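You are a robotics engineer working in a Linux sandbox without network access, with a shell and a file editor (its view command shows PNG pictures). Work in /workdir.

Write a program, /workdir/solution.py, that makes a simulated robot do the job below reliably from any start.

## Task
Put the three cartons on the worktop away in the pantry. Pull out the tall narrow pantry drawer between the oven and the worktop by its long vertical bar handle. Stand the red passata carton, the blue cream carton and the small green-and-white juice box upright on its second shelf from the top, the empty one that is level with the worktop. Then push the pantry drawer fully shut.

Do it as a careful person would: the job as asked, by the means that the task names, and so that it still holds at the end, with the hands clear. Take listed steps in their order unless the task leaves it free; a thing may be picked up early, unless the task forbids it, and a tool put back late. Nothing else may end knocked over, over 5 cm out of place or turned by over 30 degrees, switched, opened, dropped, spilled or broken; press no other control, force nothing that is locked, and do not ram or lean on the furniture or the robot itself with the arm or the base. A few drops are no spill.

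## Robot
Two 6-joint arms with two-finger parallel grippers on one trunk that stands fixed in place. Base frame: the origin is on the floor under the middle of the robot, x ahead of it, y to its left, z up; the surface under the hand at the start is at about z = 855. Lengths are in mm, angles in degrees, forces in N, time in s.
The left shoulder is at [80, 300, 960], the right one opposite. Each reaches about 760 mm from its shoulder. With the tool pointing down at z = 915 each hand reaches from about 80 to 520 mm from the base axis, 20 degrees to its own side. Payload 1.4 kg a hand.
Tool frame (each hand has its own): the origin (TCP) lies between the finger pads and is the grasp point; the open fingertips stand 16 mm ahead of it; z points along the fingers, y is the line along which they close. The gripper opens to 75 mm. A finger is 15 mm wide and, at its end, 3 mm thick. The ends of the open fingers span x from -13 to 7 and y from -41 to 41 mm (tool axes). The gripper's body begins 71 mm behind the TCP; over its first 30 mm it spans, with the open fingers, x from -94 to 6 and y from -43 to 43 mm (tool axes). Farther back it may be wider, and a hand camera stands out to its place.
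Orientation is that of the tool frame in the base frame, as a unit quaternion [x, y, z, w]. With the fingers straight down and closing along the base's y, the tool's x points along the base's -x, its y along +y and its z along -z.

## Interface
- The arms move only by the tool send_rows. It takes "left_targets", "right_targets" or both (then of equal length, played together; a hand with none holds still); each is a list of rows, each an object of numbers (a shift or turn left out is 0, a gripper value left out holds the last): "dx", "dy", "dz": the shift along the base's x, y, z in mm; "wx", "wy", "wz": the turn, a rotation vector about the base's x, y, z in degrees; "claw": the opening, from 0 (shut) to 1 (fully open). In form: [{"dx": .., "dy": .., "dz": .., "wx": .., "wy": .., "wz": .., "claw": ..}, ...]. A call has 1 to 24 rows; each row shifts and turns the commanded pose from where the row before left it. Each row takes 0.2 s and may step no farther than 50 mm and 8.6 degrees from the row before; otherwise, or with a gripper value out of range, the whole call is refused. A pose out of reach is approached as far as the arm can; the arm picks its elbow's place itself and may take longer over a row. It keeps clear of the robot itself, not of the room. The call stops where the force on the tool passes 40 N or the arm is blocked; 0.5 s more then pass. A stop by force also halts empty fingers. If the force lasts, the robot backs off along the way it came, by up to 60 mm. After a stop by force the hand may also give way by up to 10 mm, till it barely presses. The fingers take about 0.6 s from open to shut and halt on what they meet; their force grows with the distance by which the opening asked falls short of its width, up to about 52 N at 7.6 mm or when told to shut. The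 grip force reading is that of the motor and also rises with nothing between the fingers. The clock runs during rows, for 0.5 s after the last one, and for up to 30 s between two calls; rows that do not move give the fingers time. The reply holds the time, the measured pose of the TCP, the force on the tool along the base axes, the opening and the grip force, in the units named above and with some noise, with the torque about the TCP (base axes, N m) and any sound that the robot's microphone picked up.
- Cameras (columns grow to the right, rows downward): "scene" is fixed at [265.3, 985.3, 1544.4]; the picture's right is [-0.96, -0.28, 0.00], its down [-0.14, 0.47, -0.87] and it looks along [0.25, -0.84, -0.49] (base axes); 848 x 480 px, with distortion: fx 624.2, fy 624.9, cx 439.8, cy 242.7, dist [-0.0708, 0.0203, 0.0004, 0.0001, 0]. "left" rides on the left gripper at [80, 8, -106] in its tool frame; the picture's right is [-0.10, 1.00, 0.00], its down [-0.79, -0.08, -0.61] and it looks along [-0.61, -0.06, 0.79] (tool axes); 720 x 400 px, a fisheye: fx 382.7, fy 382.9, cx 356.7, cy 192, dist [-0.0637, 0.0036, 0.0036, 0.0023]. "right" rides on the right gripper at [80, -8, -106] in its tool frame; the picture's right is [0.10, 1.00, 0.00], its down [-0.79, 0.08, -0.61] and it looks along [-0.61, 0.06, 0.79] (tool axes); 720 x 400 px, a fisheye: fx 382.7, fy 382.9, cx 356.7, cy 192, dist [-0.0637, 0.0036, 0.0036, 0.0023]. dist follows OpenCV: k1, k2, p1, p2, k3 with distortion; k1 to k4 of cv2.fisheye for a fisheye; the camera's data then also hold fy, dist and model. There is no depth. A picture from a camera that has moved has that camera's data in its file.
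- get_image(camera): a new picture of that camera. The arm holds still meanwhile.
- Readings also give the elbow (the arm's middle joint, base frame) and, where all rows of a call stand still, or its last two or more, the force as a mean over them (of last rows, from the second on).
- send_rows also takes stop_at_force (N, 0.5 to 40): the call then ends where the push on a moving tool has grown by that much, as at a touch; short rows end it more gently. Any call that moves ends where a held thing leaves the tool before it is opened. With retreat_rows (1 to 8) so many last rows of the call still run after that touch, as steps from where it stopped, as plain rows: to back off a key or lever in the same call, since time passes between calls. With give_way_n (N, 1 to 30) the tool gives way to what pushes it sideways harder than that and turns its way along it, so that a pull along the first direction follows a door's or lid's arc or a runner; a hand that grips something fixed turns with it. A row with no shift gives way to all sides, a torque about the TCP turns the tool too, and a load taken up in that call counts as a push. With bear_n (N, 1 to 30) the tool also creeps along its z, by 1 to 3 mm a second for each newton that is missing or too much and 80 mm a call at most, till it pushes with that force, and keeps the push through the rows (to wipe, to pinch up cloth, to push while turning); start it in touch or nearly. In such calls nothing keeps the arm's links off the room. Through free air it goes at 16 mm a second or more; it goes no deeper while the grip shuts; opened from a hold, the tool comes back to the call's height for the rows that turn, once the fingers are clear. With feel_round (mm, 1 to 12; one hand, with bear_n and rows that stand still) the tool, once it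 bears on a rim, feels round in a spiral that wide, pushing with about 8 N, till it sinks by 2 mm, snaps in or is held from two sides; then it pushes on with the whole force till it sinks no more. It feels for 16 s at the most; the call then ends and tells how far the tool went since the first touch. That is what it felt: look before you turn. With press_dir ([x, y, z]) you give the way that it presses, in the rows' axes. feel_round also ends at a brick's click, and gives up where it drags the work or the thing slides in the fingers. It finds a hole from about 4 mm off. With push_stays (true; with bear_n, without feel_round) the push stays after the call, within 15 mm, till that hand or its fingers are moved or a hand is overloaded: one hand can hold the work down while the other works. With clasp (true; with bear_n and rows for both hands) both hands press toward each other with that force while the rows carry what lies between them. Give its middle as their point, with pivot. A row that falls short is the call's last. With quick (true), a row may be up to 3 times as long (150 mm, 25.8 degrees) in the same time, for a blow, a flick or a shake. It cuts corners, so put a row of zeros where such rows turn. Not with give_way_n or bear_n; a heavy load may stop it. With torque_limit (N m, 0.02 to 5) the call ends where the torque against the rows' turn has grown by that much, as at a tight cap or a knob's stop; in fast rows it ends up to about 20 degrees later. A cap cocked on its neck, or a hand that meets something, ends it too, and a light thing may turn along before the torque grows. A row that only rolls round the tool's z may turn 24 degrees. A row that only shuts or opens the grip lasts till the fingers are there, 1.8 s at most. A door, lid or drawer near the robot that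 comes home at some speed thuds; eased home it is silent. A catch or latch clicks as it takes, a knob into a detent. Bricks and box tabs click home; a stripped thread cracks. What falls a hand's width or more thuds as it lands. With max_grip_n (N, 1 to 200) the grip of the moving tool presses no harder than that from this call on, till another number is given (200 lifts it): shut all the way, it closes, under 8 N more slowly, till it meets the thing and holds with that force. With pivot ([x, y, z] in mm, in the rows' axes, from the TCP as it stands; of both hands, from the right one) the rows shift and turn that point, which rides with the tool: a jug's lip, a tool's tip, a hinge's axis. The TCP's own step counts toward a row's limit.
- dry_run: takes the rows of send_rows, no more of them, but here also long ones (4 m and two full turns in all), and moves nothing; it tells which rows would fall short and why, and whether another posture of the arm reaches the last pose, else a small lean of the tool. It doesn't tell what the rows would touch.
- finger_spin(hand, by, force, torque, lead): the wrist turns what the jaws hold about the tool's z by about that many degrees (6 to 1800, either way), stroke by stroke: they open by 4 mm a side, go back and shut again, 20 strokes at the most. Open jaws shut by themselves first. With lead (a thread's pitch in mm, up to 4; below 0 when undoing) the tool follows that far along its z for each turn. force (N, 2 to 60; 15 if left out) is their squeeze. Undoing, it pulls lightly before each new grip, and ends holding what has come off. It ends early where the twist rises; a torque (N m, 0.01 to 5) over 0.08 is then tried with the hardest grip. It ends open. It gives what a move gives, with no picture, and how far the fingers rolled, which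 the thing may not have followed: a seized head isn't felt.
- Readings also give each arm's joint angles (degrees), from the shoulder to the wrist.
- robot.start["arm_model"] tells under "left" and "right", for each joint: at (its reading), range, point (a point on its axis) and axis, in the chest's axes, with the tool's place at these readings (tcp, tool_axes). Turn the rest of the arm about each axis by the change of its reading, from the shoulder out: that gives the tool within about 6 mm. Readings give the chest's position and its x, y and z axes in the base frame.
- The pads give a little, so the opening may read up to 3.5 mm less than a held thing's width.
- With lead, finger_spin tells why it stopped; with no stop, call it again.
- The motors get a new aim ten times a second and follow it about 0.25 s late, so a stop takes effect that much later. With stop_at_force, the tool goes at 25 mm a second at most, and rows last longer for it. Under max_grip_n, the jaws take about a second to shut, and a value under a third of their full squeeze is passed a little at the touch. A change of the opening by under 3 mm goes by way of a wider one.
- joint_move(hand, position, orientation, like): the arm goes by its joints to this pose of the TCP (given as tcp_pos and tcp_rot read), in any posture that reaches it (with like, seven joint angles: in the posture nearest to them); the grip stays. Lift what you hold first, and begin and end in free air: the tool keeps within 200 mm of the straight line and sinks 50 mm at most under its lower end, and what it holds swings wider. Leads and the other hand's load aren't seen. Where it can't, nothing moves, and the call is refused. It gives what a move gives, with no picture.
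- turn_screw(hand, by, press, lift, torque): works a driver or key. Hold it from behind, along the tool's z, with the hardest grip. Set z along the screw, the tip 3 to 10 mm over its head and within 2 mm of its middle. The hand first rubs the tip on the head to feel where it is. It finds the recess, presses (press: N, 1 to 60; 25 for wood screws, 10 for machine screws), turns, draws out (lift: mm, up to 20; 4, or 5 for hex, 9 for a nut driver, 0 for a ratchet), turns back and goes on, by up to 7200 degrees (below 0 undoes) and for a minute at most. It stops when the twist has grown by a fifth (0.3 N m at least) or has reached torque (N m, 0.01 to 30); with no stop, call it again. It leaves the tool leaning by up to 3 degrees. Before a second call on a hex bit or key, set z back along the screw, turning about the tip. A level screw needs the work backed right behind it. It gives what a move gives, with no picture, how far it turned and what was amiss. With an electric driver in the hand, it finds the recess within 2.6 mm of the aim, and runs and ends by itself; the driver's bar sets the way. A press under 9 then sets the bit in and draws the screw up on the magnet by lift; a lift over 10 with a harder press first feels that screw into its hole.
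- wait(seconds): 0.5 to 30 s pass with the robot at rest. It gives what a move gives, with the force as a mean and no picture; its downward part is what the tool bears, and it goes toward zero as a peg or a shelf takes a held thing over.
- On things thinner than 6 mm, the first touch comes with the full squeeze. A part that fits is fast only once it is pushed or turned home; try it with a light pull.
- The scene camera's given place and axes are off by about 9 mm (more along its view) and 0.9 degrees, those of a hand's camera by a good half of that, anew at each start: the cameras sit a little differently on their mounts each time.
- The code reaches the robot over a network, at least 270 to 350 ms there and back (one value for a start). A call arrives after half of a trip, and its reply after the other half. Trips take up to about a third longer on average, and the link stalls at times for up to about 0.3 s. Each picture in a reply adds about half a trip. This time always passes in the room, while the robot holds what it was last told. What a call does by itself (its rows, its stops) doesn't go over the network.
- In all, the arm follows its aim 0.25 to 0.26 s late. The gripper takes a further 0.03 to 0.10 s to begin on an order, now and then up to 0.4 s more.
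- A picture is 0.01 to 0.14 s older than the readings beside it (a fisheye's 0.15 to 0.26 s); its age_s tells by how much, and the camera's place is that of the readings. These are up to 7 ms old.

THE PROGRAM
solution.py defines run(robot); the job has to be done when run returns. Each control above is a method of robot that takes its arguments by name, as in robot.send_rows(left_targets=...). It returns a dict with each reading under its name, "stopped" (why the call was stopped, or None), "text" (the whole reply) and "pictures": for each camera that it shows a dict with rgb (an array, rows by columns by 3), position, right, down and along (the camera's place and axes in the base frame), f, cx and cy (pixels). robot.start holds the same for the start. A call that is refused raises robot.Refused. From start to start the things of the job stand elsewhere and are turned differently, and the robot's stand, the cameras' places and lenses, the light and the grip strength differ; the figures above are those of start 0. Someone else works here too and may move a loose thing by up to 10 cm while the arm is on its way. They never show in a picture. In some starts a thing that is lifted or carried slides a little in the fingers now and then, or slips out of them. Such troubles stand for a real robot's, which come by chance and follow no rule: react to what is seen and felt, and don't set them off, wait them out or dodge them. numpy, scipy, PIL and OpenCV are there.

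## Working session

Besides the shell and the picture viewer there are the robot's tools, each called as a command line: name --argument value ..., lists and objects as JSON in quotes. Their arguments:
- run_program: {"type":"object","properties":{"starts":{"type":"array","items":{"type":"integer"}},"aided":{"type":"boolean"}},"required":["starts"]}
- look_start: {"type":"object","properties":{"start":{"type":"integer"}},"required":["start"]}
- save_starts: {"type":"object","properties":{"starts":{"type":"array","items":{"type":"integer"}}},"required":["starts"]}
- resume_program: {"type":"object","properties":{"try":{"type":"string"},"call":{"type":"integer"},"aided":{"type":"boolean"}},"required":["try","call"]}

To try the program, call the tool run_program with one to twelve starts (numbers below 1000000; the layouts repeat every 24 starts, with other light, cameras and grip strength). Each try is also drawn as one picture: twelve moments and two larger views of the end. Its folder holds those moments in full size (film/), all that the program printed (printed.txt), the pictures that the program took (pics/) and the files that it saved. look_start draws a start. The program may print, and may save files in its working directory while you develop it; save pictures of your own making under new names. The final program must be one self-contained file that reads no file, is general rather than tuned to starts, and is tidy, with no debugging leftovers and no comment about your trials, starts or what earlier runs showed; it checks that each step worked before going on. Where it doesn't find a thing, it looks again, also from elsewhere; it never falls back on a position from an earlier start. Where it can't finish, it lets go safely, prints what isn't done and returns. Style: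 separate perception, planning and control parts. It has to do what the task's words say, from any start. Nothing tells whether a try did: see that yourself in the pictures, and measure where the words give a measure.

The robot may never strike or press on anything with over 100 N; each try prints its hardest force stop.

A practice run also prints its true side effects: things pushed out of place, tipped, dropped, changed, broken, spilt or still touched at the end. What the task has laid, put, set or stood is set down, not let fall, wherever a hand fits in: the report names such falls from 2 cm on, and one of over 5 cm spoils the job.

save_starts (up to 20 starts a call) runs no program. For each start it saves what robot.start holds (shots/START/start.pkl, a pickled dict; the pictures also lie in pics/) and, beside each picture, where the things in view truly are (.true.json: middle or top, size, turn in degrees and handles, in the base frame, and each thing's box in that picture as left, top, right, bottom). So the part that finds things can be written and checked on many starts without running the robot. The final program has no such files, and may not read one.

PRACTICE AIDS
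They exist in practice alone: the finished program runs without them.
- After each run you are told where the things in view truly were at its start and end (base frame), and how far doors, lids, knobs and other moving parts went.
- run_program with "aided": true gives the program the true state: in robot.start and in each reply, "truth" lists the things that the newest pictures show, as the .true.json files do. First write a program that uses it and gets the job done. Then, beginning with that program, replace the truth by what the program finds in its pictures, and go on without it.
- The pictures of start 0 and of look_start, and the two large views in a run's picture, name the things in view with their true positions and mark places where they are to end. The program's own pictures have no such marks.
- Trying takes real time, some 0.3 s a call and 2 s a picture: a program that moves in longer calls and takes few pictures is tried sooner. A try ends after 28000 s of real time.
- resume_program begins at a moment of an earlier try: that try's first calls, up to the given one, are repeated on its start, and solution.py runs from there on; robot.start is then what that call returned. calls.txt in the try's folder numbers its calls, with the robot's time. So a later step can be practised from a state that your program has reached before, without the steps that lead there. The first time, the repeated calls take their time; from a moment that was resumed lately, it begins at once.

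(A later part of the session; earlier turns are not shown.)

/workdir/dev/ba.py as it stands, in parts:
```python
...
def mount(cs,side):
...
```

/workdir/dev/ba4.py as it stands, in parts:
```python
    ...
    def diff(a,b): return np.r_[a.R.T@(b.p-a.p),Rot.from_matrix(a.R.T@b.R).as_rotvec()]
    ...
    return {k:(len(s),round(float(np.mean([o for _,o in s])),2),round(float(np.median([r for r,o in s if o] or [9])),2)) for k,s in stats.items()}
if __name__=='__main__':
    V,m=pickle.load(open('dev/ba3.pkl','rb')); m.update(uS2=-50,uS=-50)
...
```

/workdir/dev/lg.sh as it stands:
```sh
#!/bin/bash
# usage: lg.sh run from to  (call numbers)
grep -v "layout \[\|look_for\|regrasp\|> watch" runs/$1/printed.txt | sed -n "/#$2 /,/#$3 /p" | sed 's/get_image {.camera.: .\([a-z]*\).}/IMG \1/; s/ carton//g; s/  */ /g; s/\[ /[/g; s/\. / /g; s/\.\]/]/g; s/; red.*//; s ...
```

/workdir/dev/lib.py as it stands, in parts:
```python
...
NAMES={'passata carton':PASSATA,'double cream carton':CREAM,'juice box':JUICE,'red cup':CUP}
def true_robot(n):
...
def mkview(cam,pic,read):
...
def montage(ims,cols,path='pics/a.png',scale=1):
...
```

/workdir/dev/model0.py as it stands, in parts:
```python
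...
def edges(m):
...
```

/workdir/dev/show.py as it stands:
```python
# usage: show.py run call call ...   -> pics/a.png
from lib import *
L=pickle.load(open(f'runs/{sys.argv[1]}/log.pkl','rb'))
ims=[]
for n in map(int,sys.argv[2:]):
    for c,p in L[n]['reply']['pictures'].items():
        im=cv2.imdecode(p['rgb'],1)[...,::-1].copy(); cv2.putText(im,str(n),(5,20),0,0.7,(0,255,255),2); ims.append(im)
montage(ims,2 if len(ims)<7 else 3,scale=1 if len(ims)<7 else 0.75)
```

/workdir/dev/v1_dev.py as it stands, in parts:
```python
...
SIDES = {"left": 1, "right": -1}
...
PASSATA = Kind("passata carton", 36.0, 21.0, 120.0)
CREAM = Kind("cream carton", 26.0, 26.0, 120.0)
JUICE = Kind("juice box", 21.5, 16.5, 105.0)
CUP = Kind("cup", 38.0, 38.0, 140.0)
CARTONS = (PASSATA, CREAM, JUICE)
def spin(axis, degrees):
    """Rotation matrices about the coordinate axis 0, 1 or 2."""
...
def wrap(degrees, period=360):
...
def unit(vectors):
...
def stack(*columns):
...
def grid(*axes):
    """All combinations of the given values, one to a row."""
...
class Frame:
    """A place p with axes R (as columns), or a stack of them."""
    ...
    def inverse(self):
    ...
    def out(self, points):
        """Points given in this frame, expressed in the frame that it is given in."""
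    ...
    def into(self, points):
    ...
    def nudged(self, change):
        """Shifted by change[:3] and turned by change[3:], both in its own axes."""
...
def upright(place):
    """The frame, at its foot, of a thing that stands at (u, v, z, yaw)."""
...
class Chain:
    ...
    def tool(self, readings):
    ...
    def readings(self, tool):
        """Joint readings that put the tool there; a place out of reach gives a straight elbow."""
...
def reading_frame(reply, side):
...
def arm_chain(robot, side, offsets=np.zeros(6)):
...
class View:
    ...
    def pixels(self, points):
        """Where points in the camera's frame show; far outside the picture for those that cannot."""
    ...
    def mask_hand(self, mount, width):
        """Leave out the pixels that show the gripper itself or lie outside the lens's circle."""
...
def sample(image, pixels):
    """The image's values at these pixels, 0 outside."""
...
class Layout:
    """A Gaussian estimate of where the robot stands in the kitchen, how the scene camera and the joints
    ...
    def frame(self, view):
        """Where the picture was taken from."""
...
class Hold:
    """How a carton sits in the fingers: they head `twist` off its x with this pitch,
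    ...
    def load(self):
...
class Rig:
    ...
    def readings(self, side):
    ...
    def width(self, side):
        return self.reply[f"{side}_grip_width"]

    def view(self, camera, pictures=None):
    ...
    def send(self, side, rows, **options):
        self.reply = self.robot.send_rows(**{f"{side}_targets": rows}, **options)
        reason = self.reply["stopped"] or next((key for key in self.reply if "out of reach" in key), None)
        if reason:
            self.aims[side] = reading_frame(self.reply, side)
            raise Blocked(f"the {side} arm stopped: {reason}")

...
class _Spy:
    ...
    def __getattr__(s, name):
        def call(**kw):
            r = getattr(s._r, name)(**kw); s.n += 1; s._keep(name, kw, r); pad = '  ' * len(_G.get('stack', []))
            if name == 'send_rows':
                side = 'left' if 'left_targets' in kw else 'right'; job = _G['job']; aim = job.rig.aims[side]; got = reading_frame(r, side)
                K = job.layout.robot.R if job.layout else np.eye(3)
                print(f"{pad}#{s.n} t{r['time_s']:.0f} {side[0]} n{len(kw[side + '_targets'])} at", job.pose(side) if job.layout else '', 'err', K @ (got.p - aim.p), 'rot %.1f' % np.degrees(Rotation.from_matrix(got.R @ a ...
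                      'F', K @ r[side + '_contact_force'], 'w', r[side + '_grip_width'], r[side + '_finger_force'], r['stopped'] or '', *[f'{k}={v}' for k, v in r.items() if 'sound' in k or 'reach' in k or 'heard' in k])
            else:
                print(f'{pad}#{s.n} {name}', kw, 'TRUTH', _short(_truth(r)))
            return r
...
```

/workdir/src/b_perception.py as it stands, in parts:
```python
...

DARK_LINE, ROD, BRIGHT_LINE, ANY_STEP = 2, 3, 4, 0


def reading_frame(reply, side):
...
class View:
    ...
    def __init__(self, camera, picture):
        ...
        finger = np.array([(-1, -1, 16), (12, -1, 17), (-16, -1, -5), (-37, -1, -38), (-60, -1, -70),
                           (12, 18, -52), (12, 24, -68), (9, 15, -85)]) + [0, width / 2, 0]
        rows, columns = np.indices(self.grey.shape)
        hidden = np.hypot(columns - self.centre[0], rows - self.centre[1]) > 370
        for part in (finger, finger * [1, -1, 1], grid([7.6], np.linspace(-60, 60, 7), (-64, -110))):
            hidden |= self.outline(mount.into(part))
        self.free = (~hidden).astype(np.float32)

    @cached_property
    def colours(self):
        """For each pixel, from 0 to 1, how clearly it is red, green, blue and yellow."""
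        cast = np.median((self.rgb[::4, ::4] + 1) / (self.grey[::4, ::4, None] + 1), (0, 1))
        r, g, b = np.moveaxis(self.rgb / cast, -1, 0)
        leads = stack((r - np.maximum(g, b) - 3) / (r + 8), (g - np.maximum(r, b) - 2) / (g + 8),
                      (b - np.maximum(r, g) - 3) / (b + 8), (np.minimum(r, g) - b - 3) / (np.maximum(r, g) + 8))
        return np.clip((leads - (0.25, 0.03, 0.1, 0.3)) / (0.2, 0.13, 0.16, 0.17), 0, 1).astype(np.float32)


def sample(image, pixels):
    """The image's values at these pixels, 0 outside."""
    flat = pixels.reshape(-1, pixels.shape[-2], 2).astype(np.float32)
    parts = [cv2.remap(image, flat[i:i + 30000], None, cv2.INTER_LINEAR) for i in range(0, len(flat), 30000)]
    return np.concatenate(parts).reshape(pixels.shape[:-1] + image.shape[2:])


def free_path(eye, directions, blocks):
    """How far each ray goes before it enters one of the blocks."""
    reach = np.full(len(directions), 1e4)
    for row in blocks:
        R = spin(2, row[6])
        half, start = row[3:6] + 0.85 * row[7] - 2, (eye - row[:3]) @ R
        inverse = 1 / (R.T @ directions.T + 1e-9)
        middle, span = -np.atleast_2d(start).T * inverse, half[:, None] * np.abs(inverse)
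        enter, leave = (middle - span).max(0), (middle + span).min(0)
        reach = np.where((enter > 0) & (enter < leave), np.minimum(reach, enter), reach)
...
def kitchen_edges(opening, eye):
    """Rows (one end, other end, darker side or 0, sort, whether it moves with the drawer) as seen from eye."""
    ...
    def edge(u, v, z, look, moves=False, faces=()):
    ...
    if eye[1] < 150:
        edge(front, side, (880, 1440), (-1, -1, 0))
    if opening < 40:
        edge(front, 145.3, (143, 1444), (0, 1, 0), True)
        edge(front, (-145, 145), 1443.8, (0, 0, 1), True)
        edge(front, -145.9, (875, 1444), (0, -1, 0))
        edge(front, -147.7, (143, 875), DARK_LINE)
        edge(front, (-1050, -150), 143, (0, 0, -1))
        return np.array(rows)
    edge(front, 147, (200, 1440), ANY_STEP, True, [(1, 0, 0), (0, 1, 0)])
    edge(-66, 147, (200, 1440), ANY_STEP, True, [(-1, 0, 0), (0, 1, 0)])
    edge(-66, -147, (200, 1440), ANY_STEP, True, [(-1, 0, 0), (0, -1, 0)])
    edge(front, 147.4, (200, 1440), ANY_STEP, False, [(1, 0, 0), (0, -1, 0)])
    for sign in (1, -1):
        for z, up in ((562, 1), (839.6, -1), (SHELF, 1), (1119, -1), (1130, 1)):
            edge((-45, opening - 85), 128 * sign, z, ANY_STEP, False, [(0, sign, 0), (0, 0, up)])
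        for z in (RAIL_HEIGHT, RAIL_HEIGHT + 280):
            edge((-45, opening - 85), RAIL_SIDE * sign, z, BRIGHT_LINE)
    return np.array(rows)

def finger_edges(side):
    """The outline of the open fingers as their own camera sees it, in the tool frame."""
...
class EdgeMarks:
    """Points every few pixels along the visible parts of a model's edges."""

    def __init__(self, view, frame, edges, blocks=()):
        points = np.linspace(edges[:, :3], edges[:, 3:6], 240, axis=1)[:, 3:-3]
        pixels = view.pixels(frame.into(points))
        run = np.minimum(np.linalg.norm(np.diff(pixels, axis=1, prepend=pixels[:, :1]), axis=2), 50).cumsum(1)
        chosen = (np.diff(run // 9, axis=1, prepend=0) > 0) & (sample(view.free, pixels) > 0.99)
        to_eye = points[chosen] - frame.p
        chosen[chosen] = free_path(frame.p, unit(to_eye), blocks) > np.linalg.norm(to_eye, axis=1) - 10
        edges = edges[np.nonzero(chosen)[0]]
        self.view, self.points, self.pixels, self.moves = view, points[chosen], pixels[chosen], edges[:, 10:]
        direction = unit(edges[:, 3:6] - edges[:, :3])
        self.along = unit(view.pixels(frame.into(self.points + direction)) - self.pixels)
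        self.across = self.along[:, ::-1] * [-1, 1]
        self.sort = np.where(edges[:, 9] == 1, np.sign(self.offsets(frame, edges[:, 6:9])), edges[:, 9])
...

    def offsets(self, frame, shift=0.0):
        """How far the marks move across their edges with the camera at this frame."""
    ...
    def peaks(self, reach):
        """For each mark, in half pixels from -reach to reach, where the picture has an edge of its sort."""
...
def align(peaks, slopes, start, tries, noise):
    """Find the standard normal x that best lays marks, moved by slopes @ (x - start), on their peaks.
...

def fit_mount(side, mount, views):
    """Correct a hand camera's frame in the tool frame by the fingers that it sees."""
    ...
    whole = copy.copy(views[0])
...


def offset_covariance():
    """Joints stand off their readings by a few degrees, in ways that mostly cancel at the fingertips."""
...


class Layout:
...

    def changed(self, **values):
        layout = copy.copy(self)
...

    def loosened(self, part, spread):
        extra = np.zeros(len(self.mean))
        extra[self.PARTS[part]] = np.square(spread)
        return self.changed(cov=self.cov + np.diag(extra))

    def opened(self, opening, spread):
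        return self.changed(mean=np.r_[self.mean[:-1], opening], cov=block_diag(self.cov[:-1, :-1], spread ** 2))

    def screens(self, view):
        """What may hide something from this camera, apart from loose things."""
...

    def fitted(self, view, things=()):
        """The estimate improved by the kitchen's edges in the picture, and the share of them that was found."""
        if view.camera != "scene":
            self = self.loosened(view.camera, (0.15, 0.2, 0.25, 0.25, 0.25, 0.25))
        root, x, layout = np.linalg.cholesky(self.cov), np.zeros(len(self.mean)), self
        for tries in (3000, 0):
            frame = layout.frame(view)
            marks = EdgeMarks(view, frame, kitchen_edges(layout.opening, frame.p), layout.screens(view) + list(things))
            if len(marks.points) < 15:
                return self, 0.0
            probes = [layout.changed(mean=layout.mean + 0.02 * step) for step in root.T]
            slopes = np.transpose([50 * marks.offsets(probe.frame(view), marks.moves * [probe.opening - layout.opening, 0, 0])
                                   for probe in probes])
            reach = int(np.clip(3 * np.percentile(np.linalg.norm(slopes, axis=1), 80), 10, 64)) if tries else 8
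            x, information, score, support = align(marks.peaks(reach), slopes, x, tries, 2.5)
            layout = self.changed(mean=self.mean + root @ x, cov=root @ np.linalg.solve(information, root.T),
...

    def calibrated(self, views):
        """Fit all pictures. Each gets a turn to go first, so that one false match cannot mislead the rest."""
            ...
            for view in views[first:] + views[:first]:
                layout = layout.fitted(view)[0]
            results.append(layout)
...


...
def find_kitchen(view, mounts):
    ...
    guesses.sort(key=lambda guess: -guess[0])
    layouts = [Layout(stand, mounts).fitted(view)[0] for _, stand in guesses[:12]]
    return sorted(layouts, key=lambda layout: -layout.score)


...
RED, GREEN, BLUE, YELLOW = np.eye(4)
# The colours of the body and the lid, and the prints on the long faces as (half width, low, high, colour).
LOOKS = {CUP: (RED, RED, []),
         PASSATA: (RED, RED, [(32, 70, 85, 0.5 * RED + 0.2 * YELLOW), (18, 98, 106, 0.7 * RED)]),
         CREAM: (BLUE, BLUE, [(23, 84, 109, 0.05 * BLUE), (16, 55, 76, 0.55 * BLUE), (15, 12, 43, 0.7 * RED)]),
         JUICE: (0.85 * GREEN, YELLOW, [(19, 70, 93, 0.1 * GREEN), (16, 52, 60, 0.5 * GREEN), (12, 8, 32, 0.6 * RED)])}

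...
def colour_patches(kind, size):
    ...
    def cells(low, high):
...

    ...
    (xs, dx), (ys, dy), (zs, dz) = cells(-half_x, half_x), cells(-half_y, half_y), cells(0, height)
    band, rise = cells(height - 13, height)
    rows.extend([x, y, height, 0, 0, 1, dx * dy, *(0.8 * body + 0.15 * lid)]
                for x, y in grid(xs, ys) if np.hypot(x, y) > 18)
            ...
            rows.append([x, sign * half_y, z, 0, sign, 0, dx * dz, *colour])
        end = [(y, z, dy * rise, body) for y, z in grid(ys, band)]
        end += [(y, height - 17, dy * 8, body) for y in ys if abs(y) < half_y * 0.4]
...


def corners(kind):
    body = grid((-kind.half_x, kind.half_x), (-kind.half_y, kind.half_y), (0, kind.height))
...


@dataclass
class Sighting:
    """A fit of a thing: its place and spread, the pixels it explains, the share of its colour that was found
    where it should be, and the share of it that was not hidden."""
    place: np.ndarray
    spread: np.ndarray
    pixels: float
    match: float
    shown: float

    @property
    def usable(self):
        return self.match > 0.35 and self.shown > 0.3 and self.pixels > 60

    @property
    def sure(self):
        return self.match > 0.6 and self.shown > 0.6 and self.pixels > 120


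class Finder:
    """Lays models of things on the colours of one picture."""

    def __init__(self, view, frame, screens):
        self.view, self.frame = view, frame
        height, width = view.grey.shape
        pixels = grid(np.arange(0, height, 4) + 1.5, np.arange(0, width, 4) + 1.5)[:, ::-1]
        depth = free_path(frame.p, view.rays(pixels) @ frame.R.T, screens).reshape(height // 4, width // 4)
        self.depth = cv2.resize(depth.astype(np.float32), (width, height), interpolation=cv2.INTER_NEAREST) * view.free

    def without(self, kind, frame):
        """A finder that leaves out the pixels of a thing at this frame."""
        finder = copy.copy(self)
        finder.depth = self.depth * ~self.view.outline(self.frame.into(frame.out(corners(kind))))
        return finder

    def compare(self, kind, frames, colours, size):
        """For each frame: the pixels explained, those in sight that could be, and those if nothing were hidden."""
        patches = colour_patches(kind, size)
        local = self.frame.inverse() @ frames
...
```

View /workdir/pics/a.png

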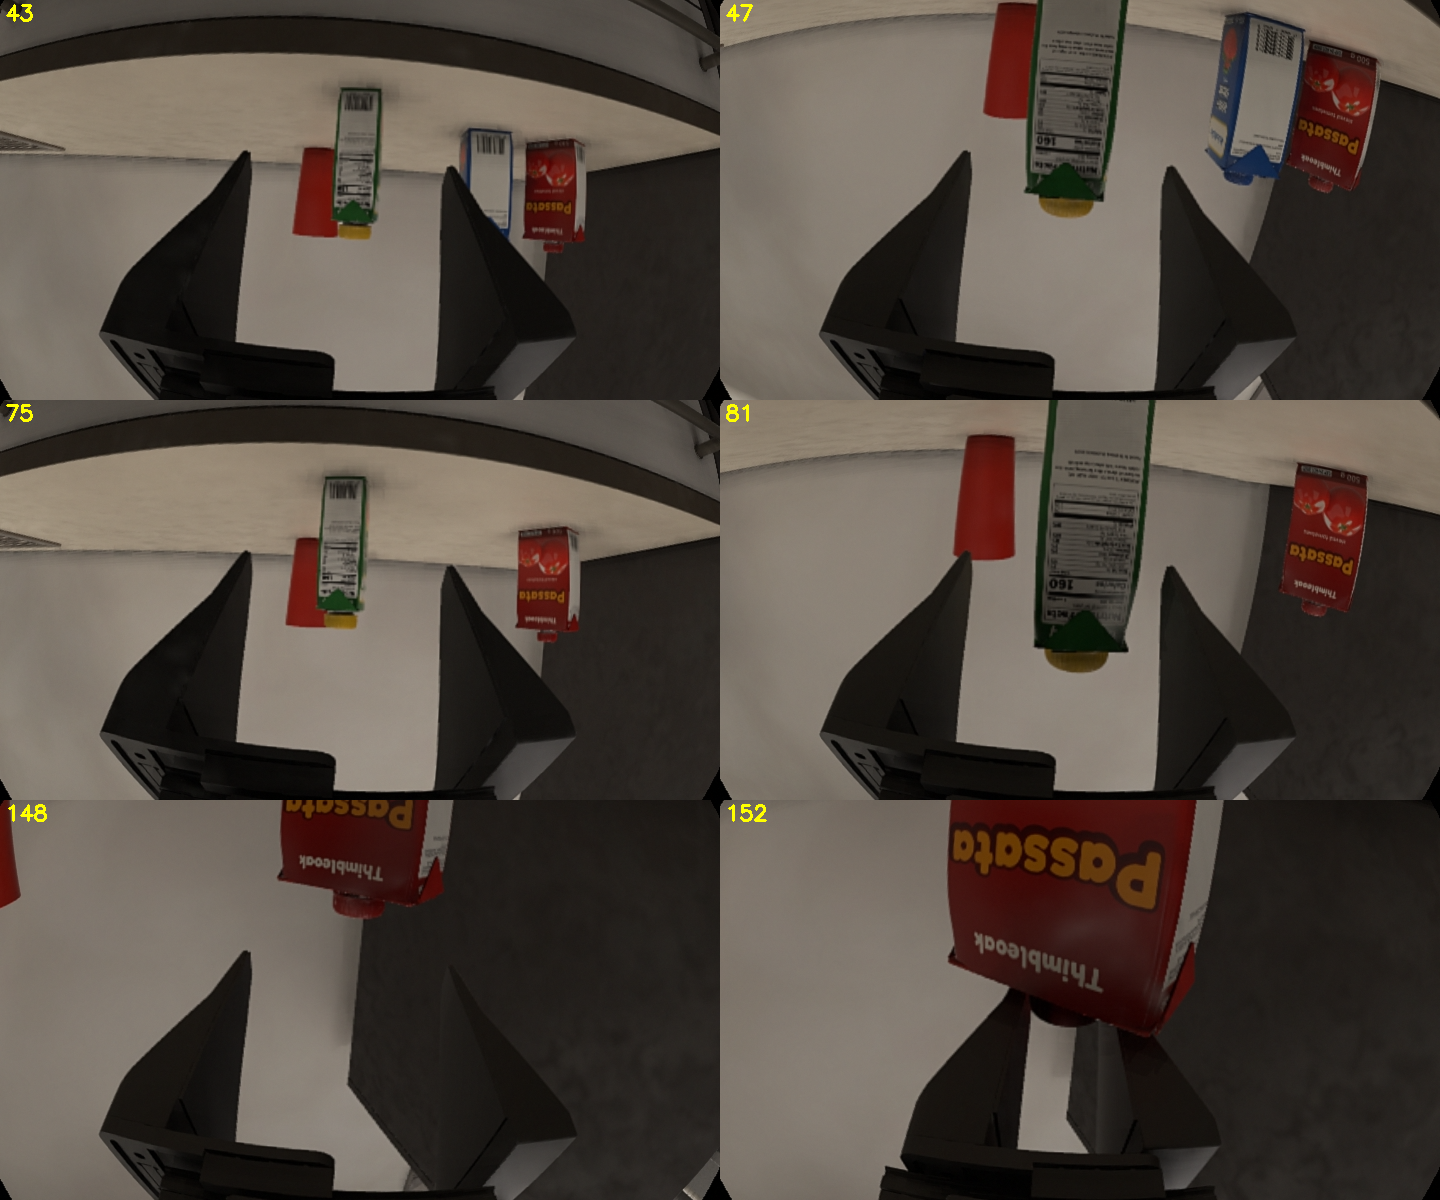

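```bash
cd /workdir && cat > dev/sag.py <<'E'
from lib import *
import matplotlib; matplotlib.use('Agg'); import matplotlib.pyplot as plt
def series(run,side):
    L=pickle.load(open(f'runs/{run}/log.pkl','rb')); ch=arm_chain(Frame(),side); cmd=reading_frame(L[0]['reply'],side); out=[]; prev=ch.readings(cmd); hist=[prev]
    for n,e in enumerate(L):
        if e['name']!='send_rows' or side+'_targets' not in e['kw']: continue
        for r in e['kw'][side+'_targets']:
            cmd=Frame(cmd.p+[r.get(k,0) for k in('dx','dy','dz')],Rotation.from_rotvec([r.get(k,0) for k in('wx','wy','wz')],degrees=True).as_matrix()@cmd.R); hist.append(ch.readings(cmd))
        q=ch.readings(reading_frame(e['reply'],side)); held=e['state']['held'].get(side) if e['state'] else None
        out.append(dict(n=n,q=q,c=hist[-1],hist=np.array(hist),held=held,stack=e['stack'],F=e['reply'][side+'_contact_force'],rows=len(e['kw'][side+'_targets']),w=e['reply'][side+'_grip_width']))
    return out
def lever(side,q):
    ch=arm_chain(Frame(),side); return np.array([(ch.tool(q+d*0.1).p[2]-ch.tool(q).p[2])/np.radians(0.1) for d in np.eye(6)])
def play(hist,f):
    y=hist[0].copy()
    for c in hist: y=np.clip(y,c-f,c+f)
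    return y
if __name__=='__main__':
    fig,ax=plt.subplots(len(sys.argv[1:])*2,6,figsize=(18,5*len(sys.argv[1:])))
    for i,run in enumerate(sys.argv[1:]):
      for k,side in enumerate(SIDES):
        S_=[s for s in series(run,side) if not(5<s['w']<20)]
        for j in range(6):
            for s in S_:
                d=(s['hist'][-1]-play(s['hist'],1.0))[j]
                col={'p':'r','c':'b','j':'g'}[s['held'][0][0]] if s['held'] else 'k'
                ax[2*i+k,j].plot(d+np.random.randn()*.02,(s['q']-s['c'])[j],col+'.')
            ax[2*i+k,j].grid(); ax[2*i+k,j].set_title(f'{run} {side} j{j+1}')
    plt.tight_layout(); plt.savefig('pics/a.png',dpi=80)
E
python3 dev/sag.py 007_start8 007_start3
```

```text
Traceback (most recent call last):
  File "/workdir/dev/sag.py", line 2, in <module>
    import matplotlib; matplotlib.use('Agg'); import matplotlib.pyplot as plt
    ^^^^^^^^^^^^^^^^^
ModuleNotFoundError: No module named 'matplotlib'
```

```bash
cd /workdir && python3 - <<'E'
s=open('dev/sag.py').read()
s=s.replace("import matplotlib; matplotlib.use('Agg'); import matplotlib.pyplot as plt\n","")
s=s[:s.index("if __name__")]
s+='''
MASS={'p':0.53,'c':0.31,'j':0.21}
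if __name__=='__main__':
    np.set_printoptions(precision=2)
    for run in sys.argv[1:]:
      for side in SIDES:
        S_=[s for s in series(run,side) if not(5<s['w']<20) and not (s['held'] and s['stack'][-1] in('take','stand'))]
        if len(S_)<25: continue
        E=np.array([s['q']-s['c'] for s in S_]); T=np.array([lever(side,s['q'])*9.81e-3*(MASS[s['held'][0][0]] if s['held'] else 0) for s in S_])
        print(run,side,len(S_))
        for j in range(6):
            best=None
            for f in (0.05,0.1,0.2,0.3,0.4,0.5,0.6,0.8,1,1.3,1.6):
                d=np.array([(s['hist'][-1]-play(s['hist'],f))[j] for s in S_])
                A=np.c_[np.ones(len(d)),-d,-T[:,j]]; x=np.linalg.lstsq(A,E[:,j],rcond=1e-3)[0]; r=(E[:,j]-A@x).std()
                if best is None or r<best[0]: best=(r,f,x)
            print('  j',j+1,'sd %.2f -> %.2f'%(E[:,j].std(),best[0]),'play',best[1],'const,gain,compl(deg/Nm)',best[2],'maxT %.2f'%abs(T[:,j]).max())
'''
open('dev/sag.py','w').write(s)
E
python3 dev/sag.py 007_start8 007_start3
```

```text
007_start8 left 28
  j 1 sd 0.39 -> 0.27 play 1.6 const,gain,compl(deg/Nm) [-0.22  0.21  0.  ] maxT 0.00
  j 2 sd 0.53 -> 0.36 play 1 const,gain,compl(deg/Nm) [-0.15  0.45  0.  ] maxT 0.00
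  j 3 sd 0.47 -> 0.23 play 0.5 const,gain,compl(deg/Nm) [0.21 0.89 0.  ] maxT 0.00
  j 4 sd 0.73 -> 0.49 play 0.8 const,gain,compl(deg/Nm) [-0.37  0.76  0.  ] maxT 0.00
  j 5 sd 0.42 -> 0.26 play 0.2 const,gain,compl(deg/Nm) [-0.25  1.75  0.  ] maxT 0.00
  j 6 sd 0.81 -> 0.60 play 0.1 const,gain,compl(deg/Nm) [-0.51  5.6   0.  ] maxT 0.00
007_start8 right 67
  j 1 sd 0.25 -> 0.17 play 0.05 const,gain,compl(deg/Nm) [-0.04  3.68  0.  ] maxT 0.00
  j 2 sd 0.63 -> 0.30 play 0.4 const,gain,compl(deg/Nm) [-0.18  1.34  0.28] maxT 2.39
  j 3 sd 0.59 -> 0.33 play 1.6 const,gain,compl(deg/Nm) [0.31 0.33 0.22] maxT 2.37
  j 4 sd 1.27 -> 0.53 play 0.05 const,gain,compl(deg/Nm) [-0.11  8.34  2.6 ] maxT 1.13
  j 5 sd 0.36 -> 0.23 play 0.6 const,gain,compl(deg/Nm) [-0.01  0.5   0.36] maxT 0.28
  j 6 sd 0.41 -> 0.22 play 0.3 const,gain,compl(deg/Nm) [-0.14  1.22 -5.49] maxT 0.01
007_start3 left 27
  j 1 sd 0.40 -> 0.29 play 0.3 const,gain,compl(deg/Nm) [-0.13  0.95  0.  ] maxT 0.00
  j 2 sd 0.55 -> 0.27 play 0.5 const,gain,compl(deg/Nm) [0.04 1.06 0.  ] maxT 0.00
  j 3 sd 0.60 -> 0.42 play 0.2 const,gain,compl(deg/Nm) [-0.07  2.37  0.  ] maxT 0.00
  j 4 sd 0.54 -> 0.43 play 0.4 const,gain,compl(deg/Nm) [0.07 0.87 0.  ] maxT 0.00
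  j 5 sd 0.48 -> 0.32 play 1.6 const,gain,compl(deg/Nm) [-0.08  0.24  0.  ] maxT 0.00
  j 6 sd 0.41 -> 0.28 play 0.6 const,gain,compl(deg/Nm) [-0.18  0.68  0.  ] maxT 0.00
007_start3 right 100
  j 1 sd 0.27 -> 0.14 play 0.3 const,gain,compl(deg/Nm) [0.03 0.82 0.  ] maxT 0.00
  j 2 sd 0.56 -> 0.29 play 0.3 const,gain,compl(deg/Nm) [0.12 1.73 0.26] maxT 3.78
  j 3 sd 0.51 -> 0.37 play 0.2 const,gain,compl(deg/Nm) [-0.02  1.87  0.16] maxT 2.52
  j 4 sd 1.13 -> 0.41 play 0.3 const,gain,compl(deg/Nm) [-0.05  1.56  2.46] maxT 1.24
  j 5 sd 0.36 -> 0.21 play 0.3 const,gain,compl(deg/Nm) [-0.22  0.99  7.7 ] maxT 0.12
  j 6 sd 0.38 -> 0.21 play 0.3 const,gain,compl(deg/Nm) [-0.08  1.15  8.68] maxT 0.01
```

```bash
cd /workdir
cat > dev/data.py <<'E'
from lib import *
KINDS={k.name:k for k in (*CARTONS,CUP)}
def layout_of(st):
    L=Layout(st['mean'][:3],{k:Frame(p,R) for k,(p,R) in st['mounts'].items()}); L.mean=st['mean']; L.cov=st['cov']; return L
def pictures(run,first=0):
    """yield dict(n, view, layout, truth{kind:(place,tilt,raw)}, held, stack, places)"""
    L=pickle.load(open(f'runs/{run}/log.pkl','rb')); n0=int(run.split('start')[1])%24; read=L[0]['reply']
    T0={t['name']:t for t in L[0]['reply'].get('truth') or []}
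    d=T0.get('narrow pantry drawer')
    if d:
        u=unit(np.array(d['axis'],float)); rob=Frame(np.array(d['handles'][0])*[1,1,0]-u*d['now'],np.array([u,[-u[1],u[0],0],[0,0,1]]).T).inverse()
    else: rob=true_robot(n0)
    a=np.degrees(np.arctan2(rob.R[1,0],rob.R[0,0]))
    cal=next(i for i,e in enumerate(L) if e['stack'] and e['stack'][0]!='survey') if any(e['stack'] and e['stack'][0]!='survey' for e in L) else len(L)-1
    for n,e in enumerate(L):
        if 'left_tcp_pos' in e['reply']: read=e['reply']
        if n<first: continue
        for cam,p in e['reply']['pictures'].items():
            st=L[min(max(n+1,cal),len(L)-1)]['state']; lay=layout_of(st)
            v=mkview(cam,{**p,'rgb':cv2.imdecode(p['rgb'],1)},read)
            if cam!='scene': v.mask_hand(lay.mounts[cam],read[cam+'_grip_width'])
            tr={}
            for t in e['reply'].get('truth') or []:
                if t['name'] in NAMES: tr[NAMES[t['name']]]=(np.r_[rob.out(np.array([t['centre']],float))[0,:2],t['foot_top_z'][0],wrap(t['yaw']+a)],t['tilt'],t)
            held=e['state']['held'] if e['state'] else {}
            yield dict(n=n,view=v,layout=lay,truth=tr,held={s:Hold(KINDS[h[0]],*h[1:5]) for s,h in held.items()},stack=e['stack'],rob=rob,read=read,
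                       places={KINDS[k]:p for k,p in (e['state']['places'] if e['state'] else {}).items()})
E
cat > /tmp/t.py <<'E'
import sys; sys.path.insert(0,'dev')
from data import *
for d in pictures('007_start8',128):
    print(d['truth'][PASSATA]); break
# rectify faces
def rect(d,kind,face,s=3):
    pl=d['truth'][kind][0]; F=upright(pl); cam=d['layout'].frame(d['view'])
    R=spin(2,90*face); depth,half=(kind.half_x,kind.half_y) if face%2==0 else (kind.half_y,kind.half_x)
    zs=np.arange(kind.height+22,-10,-1/s); ys=np.arange(-half-10,half+10,1/s)
    P=stack(depth,ys[None],zs[:,None]).reshape(-1,3)@R.T; P=F.out(P); n=F.R@R[:,0]
    to=cam.p-F.out(np.array([[depth,0,60.]])@R.T)[0]; c=to@n/np.linalg.norm(to)
    px=d['view'].pixels(cam.into(P)).reshape(len(zs),len(ys),2)
    im=np.clip(sample(d['view'].rgb,px)[...,::-1]*1.5,0,255).astype(np.uint8).copy()
    cv2.rectangle(im,(10*s,22*s),(int((10+2*half)*s),int((22+kind.height)*s)),(0,255,255),1)
    cv2.putText(im,f"{d['n']} f{face}",(2,12),0,0.45,(255,255,0),1)
    return im,c/np.linalg.norm(to)*(c>0.7)*sample(d['view'].free,px).mean()**2
out={}
for run in('007_start8','007_start3'):
  for d in pictures(run):
    if d['view'].camera=='scene': continue
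    for k in CARTONS:
        if k in d['truth'] and d['truth'][k][1]<1 and d['truth'][k][0][2]>853 and not d['held']:
            for f in range(4):
                im,q=rect(d,k,f)
                out.setdefault((k.name,f%2),[]).append((q,im))
ims=[]
for key in sorted(out):
    l=sorted(out[key],key=lambda x:-x[0]); ims+= [l[i][1] for i in (0,2,5)]
h=max(i.shape[0] for i in ims); rows=[np.hstack([np.pad(i,((h-i.shape[0],0),(0,4),(0,0))) for i in ims[a:a+6]]) for a in (0,6,12)]
montage(rows,1)
E
python3 /tmp/t.py
```

```text
(array([116.7, 183.1, 895. , -92. ]), 2, {'name': 'passata carton', 'centre': [345.0, -49.0, 963.0], 'size': [75.0, 47.0, 133.0], 'yaw': 43.0, 'tilt': 2, 'foot_top_z': [895.0, 1032.0]})
```

View /workdir/pics/a.png

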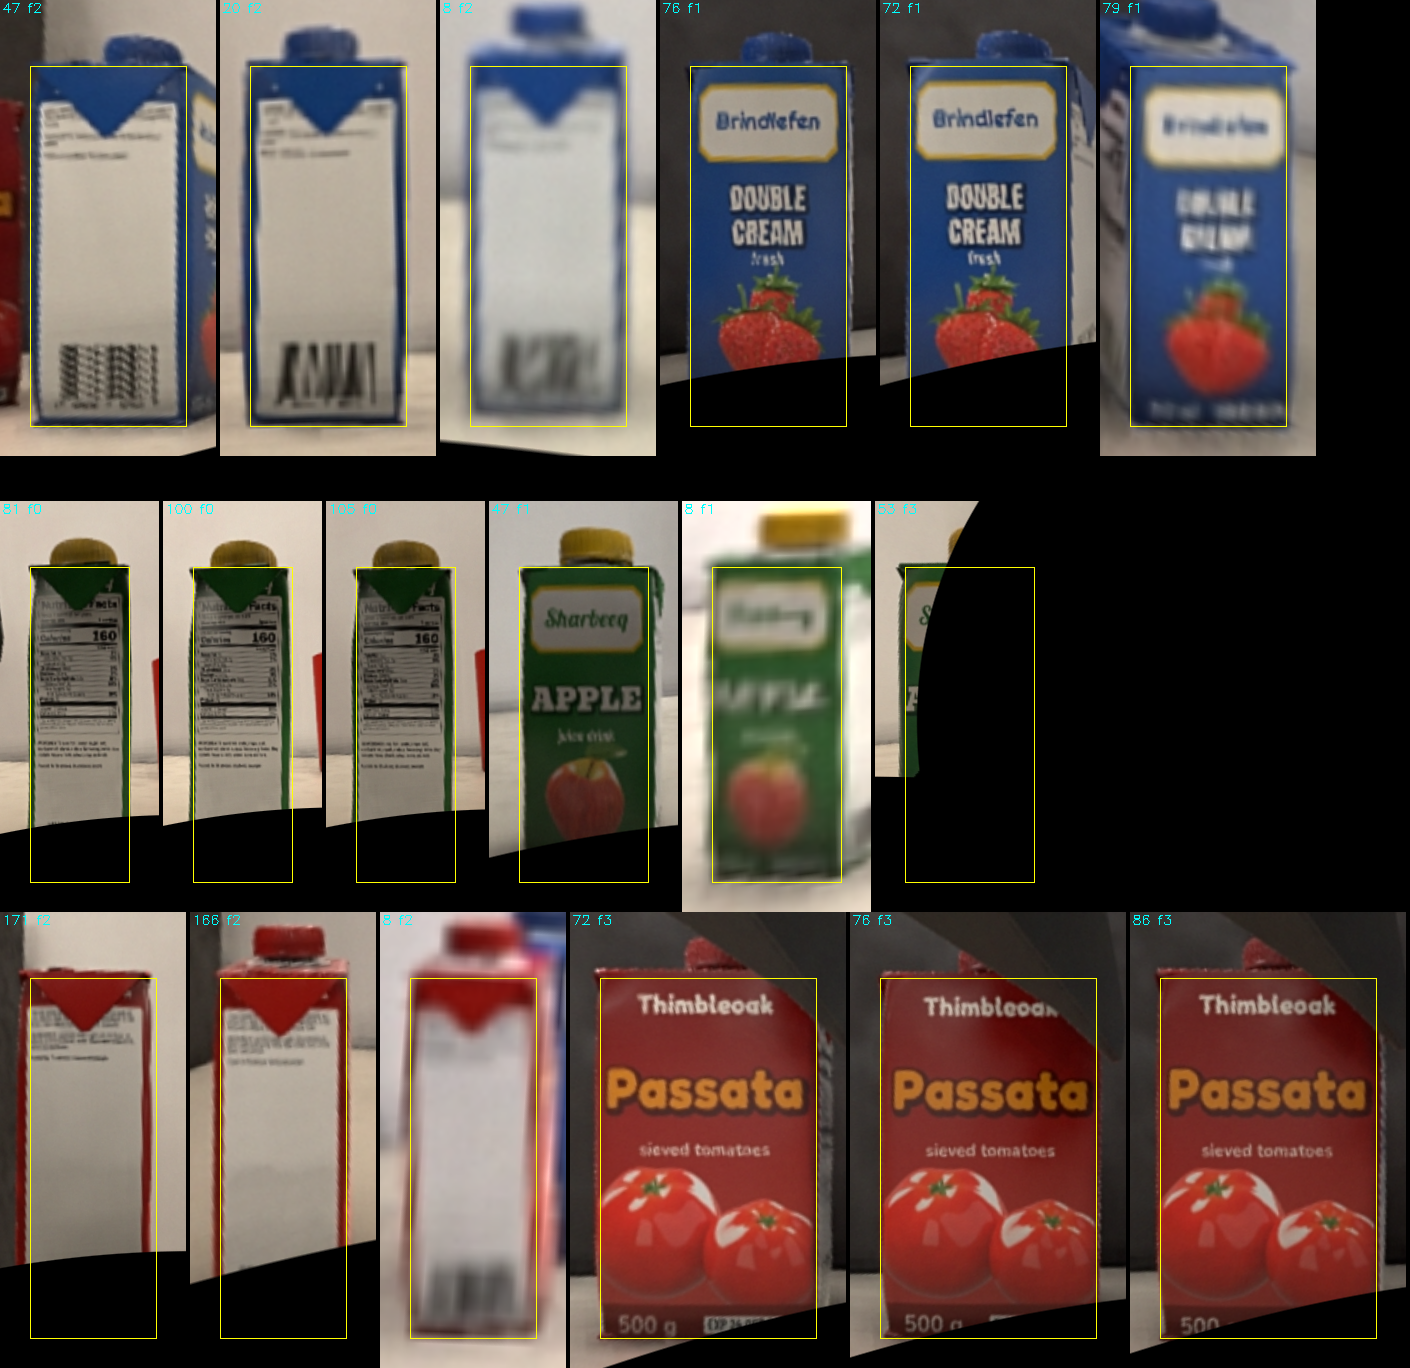

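```bash
cd /workdir && python3 - <<'E'
s=open('src/b_perception.py').read()

# ---- view: white balance shared by colours and the ink picture
a=s.index("    @cached_property\n    def colours"); b=s.index("def sample(")
s=s[:a]+'''    @cached_property
    def balanced(self):
        return self.rgb / np.median((self.rgb[::4, ::4] + 1) / (self.grey[::4, ::4, None] + 1), (0, 1))

    @cached_property
    def colours(self):
        """For each pixel, from 0 to 1, how clearly it is red, green, blue and yellow."""
        r, g, b = np.moveaxis(self.balanced, -1, 0)
        leads = stack((r - np.maximum(g, b) - 3) / (r + 8), (g - np.maximum(r, b) - 2) / (g + 8),
                      (b - np.maximum(r, g) - 3) / (b + 8), (np.minimum(r, g) - b - 3) / (np.maximum(r, g) + 8))
        return np.clip((leads - (0.25, 0.03, 0.1, 0.3)) / (0.2, 0.13, 0.16, 0.17), 0, 1).astype(np.float32)

    @cached_property
    def inked(self):
        """The view with a grey picture in which coloured ink of any hue is darker than its surroundings."""
        low, high = self.balanced.min(2), self.balanced.max(2)
        return changed(self, grey=np.maximum(low - 0.2 * (high - low), 0).astype(np.float32))


def changed(thing, **values):
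    thing = copy.copy(thing)
    vars(thing).update(values)
    return thing


'''+s[b:]

s=s.replace('''    def __init__(self, view, frame, edges, blocks=()):
        points = np.linspace(edges[:, :3], edges[:, 3:6], 240, axis=1)[:, 3:-3]''','''    def __init__(self, view, frame, edges, blocks=(), spacing=9):
        points = np.linspace(edges[:, :3], edges[:, 3:6], 240, axis=1)[:, 3:-3]''')
s=s.replace("np.diff(run // 9,","np.diff(run // spacing,")

a=s.index("def fit_mount"); b=s.index("def offset_covariance")
s=s[:a]+'''@dataclass
class EdgeFit:
    """Parameters with their covariance, a score, and the share of the marks that lie on an edge."""
    mean: np.ndarray
    cov: np.ndarray
    score: float = 0.0
    found: float = 0.0


def fit_edges(mean, cov, marks_at, shifts_of, noise, peaks_of=EdgeMarks.peaks):
    """Improve a Gaussian estimate of parameters by a picture's edges. marks_at(p) gives the marks for the
    parameters p, and shifts_of(marks, p, q) how far those move across their edges if p becomes q."""
    root, x, fit = np.linalg.cholesky(cov), np.zeros(len(mean)), EdgeFit(mean, cov)
    for tries in (3000, 0, 0):
        marks = marks_at(fit.mean)
        if len(marks.points) < 12:
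            return EdgeFit(mean, cov)
        slopes = np.transpose([50 * shifts_of(marks, fit.mean, fit.mean + 0.02 * step) for step in root.T])
        reach = int(np.clip(3 * np.percentile(np.linalg.norm(slopes, axis=1), 80), 10, 64)) if tries else 8
        x, information, score, support = align(peaks_of(marks, reach), slopes, x, tries, noise)
        fit = EdgeFit(mean + root @ x, root @ np.linalg.solve(information, root.T), score, np.mean(support > 0.2))
    return fit


def fit_mount(side, mount, views):
    """Correct a hand camera's frame in the tool frame by the fingers that it sees."""
    whole = changed(views[0], free=np.ones_like(views[0].free))

    def peaks_of(marks, reach):
        return np.mean([changed(marks, view=changed(whole, grey=view.grey)).peaks(reach) for view in views], 0)

    fit = fit_edges(np.zeros(6), np.diag(np.array([3, 3, 6, 0.3, 0.3, 0.3]) ** 2),
                    lambda p: EdgeMarks(whole, mount.nudged(p), finger_edges(side)),
                    lambda marks, p, q: marks.offsets(mount.nudged(q)), 1.0, peaks_of)
    return mount.nudged(fit.mean)


'''+s[b:]

a=s.index("    def changed(self, **values):"); b=s.index("    def loosened")
s=s[:a]+s[b:]
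s=s.replace("self.changed(cov=self.cov + np.diag(extra))","changed(self, cov=self.cov + np.diag(extra))")
s=s.replace("self.changed(mean=np.r_[self.mean[:-1], opening],","changed(self, mean=np.r_[self.mean[:-1], opening],")
a=s.index("    def fitted(self"); b=s.index("    def calibrated")
s=s[:a]+'''    def fitted(self, view, things=()):
        """The estimate improved by the kitchen's edges in the picture, if enough of them are found."""
        def marks_at(mean):
            layout = changed(self, mean=mean)
            frame = layout.frame(view)
            return EdgeMarks(view, frame, kitchen_edges(layout.opening, frame.p), layout.screens(view) + list(things))

        def shifts_of(marks, old, new):
            return marks.offsets(changed(self, mean=new).frame(view), marks.moves * [new[-1] - old[-1], 0, 0])

        prior = self if view.camera == "scene" else self.loosened(view.camera, JOINT_DRIFT)
        fit = fit_edges(prior.mean, prior.cov, marks_at, shifts_of, 2.5)
        return changed(self, mean=fit.mean, cov=fit.cov, score=self.score + fit.score) if fit.found > 0.3 else prior

'''+s[b:]
s=s.replace("layout = layout.fitted(view)[0]","layout = layout.fitted(view)").replace("Layout(stand, mounts).fitted(view)[0]","Layout(stand, mounts).fitted(view)")
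s=s.replace("DARK_LINE, ROD, BRIGHT_LINE, ANY_STEP = 2, 3, 4, 0\n","DARK_LINE, ROD, BRIGHT_LINE, ANY_STEP = 2, 3, 4, 0\nJOINT_DRIFT = (0.15, 0.2, 0.25, 0.25, 0.25, 0.25)\n")

# ---- end faces
s=s.replace("    band, rise = cells(height - 13, height)\n","")
a=s.index("        end = [(y, z, dy * rise"); b=s.index("    return np.array(rows)\n\n\ndef corners")
s=s[:a]+'''        band, rise = cells(height - 0.9 * half_y, height)
        end = [(y, z, dy * rise, body) for y, z in grid(ys, band)
               if height - z < max(0.47 * half_y, 0.9 * (half_y - abs(y)))]
        end += [(y, z, 2 * dz, 0.5 * body) for y, z in grid((1 - half_y, half_y - 1), zs[zs < band[0]])]
        rows.extend([sign * half_x, y, z, sign, 0, 0, area, *colour] for y, z, area, colour in end)
'''+s[b:]

a=s.index("def corners"); 
s=s[:a]+'''def carton_edges(kind, frame, eye):
    """The outline of a carton's ink, in rows like the kitchen's edges, as seen from eye."""
    rows, top = [], kind.height + 1

    def line(face, points, ink_inside):
        """Points (right, up) run anticlockwise on the face."""
        for a, b in itertools.pairwise(np.array(points, float)):
            ends, inward = face.out(np.array([(*a, 0), (*b, 0)])), unit(np.array([a[1] - b[1], b[0] - a[0], 0]))
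            rows.append([*ends.ravel(), *(face.R @ inward * (1 if ink_inside else -1)), 1, 0])

    sizes = [(kind.half_x, kind.half_y), (kind.half_y, kind.half_x)] * 2
    faces = [frame @ Frame(R=spin(2, 90 * i)) @ Frame((depth, 0, 0), np.eye(3)[[2, 0, 1]])
             for i, (depth, _) in enumerate(sizes)]
    facing = [unit(face.into(eye[None])[0] - [0, top / 2, 0])[2] for face in faces]
    from_above = frame.into(eye[None])[0, 2] > top
    for i, (face, (_, half)) in enumerate(zip(faces, sizes)):
        if (facing[i] > 0) != from_above:
            line(face, [(half, top), (-half, top)], not from_above)
        if facing[i] <= 0:
            continue
        line(face, [(-half, 0), (half, 0)], True)
        if facing[(i + 1) % 4] <= 0:
            line(face, [(half + 0.5, 0), (half + 0.5, top)], True)
        if facing[i - 1] <= 0:
            line(face, [(-half - 0.5, top), (-half - 0.5, 0)], True)
        if facing[i] > 0.15 and i % 2 == 0:
            x, z, flap = half - 2, top - 0.5 * half, 0.45 * half
            line(face, [(x, 2), (x, z), (flap, z), (0, z - flap), (-flap, z), (-x, z), (-x, 2), (x, 2)], False)
        elif facing[i] > 0.15 and kind in LABELS:
            x, low, high = LABELS[kind]
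            line(face, [(x, low), (x, high), (-x, high), (-x, low), (x, low)], False)
    return np.array(rows).reshape(-1, 11)


'''+s[a:]
s=s.replace('''         CREAM: (BLUE, BLUE, [(23, 84, 109, 0.05 * BLUE), (16, 55, 76, 0.55 * BLUE), (15, 12, 43, 0.7 * RED)]),
         JUICE: (0.85 * GREEN, YELLOW, [(19, 70, 93, 0.1 * GREEN), (16, 52, 60, 0.5 * GREEN), (12, 8, 32, 0.6 * RED)])}''',
'''         CREAM: (BLUE, BLUE, [(*LABELS[CREAM], 0.05 * BLUE), (13, 54, 81, 0.45 * BLUE), (16, 12, 42, 0.7 * RED)]),
         JUICE: (0.7 * GREEN, YELLOW,
                 [(*LABELS[JUICE], 0.1 * GREEN), (18, 57, 65, 0.3 * GREEN), (12, 14, 40, 0.6 * RED)])}''')
s=s.replace("[(32, 70, 85, 0.5 * RED + 0.2 * YELLOW), (18, 98, 106, 0.7 * RED)]","[(32, 76, 89, 0.5 * RED + 0.2 * YELLOW), (22, 108, 115, 0.6 * RED)]")
s=s.replace("# The colours of the body and the lid,","LABELS = {CREAM: (22, 89.5, 114), JUICE: (18, 77, 98.5)}\n# The colours of the body and the lid,")
open('src/b_perception.py','w').write(s)
E
sed -i 's/line(face, \[(half, top), (-half, top)\], not from_above)/line(face, [(half, top), (-half, top)], True)/' src/b_perception.py; grep -n "class Sighting" -B2 -A3 src/b_perception.py; sed -i 's/fitted(\([^()]*\))\[0\]/fitted(\1)/g' src/e_job.py; grep -n "fitted" src/e_job.py
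```

```text
513-
514-@dataclass
515:class Sighting:
516-    """A fit of a thing: its place and spread, the pixels it explains, the share of its colour that was found
517-    where it should be, and the share of it that was not hidden."""
518-    place: np.ndarray
40:        self.layout = self.layout.fitted(view, blocks)
103:        self.layout = max((guess.fitted(self.start["right"]) for guess in guesses), key=lambda guess: guess.score)
104:        self.layout = next(guess for guess in guesses if guess.fitted(self.start["right"]).score == self.layout.score)
```

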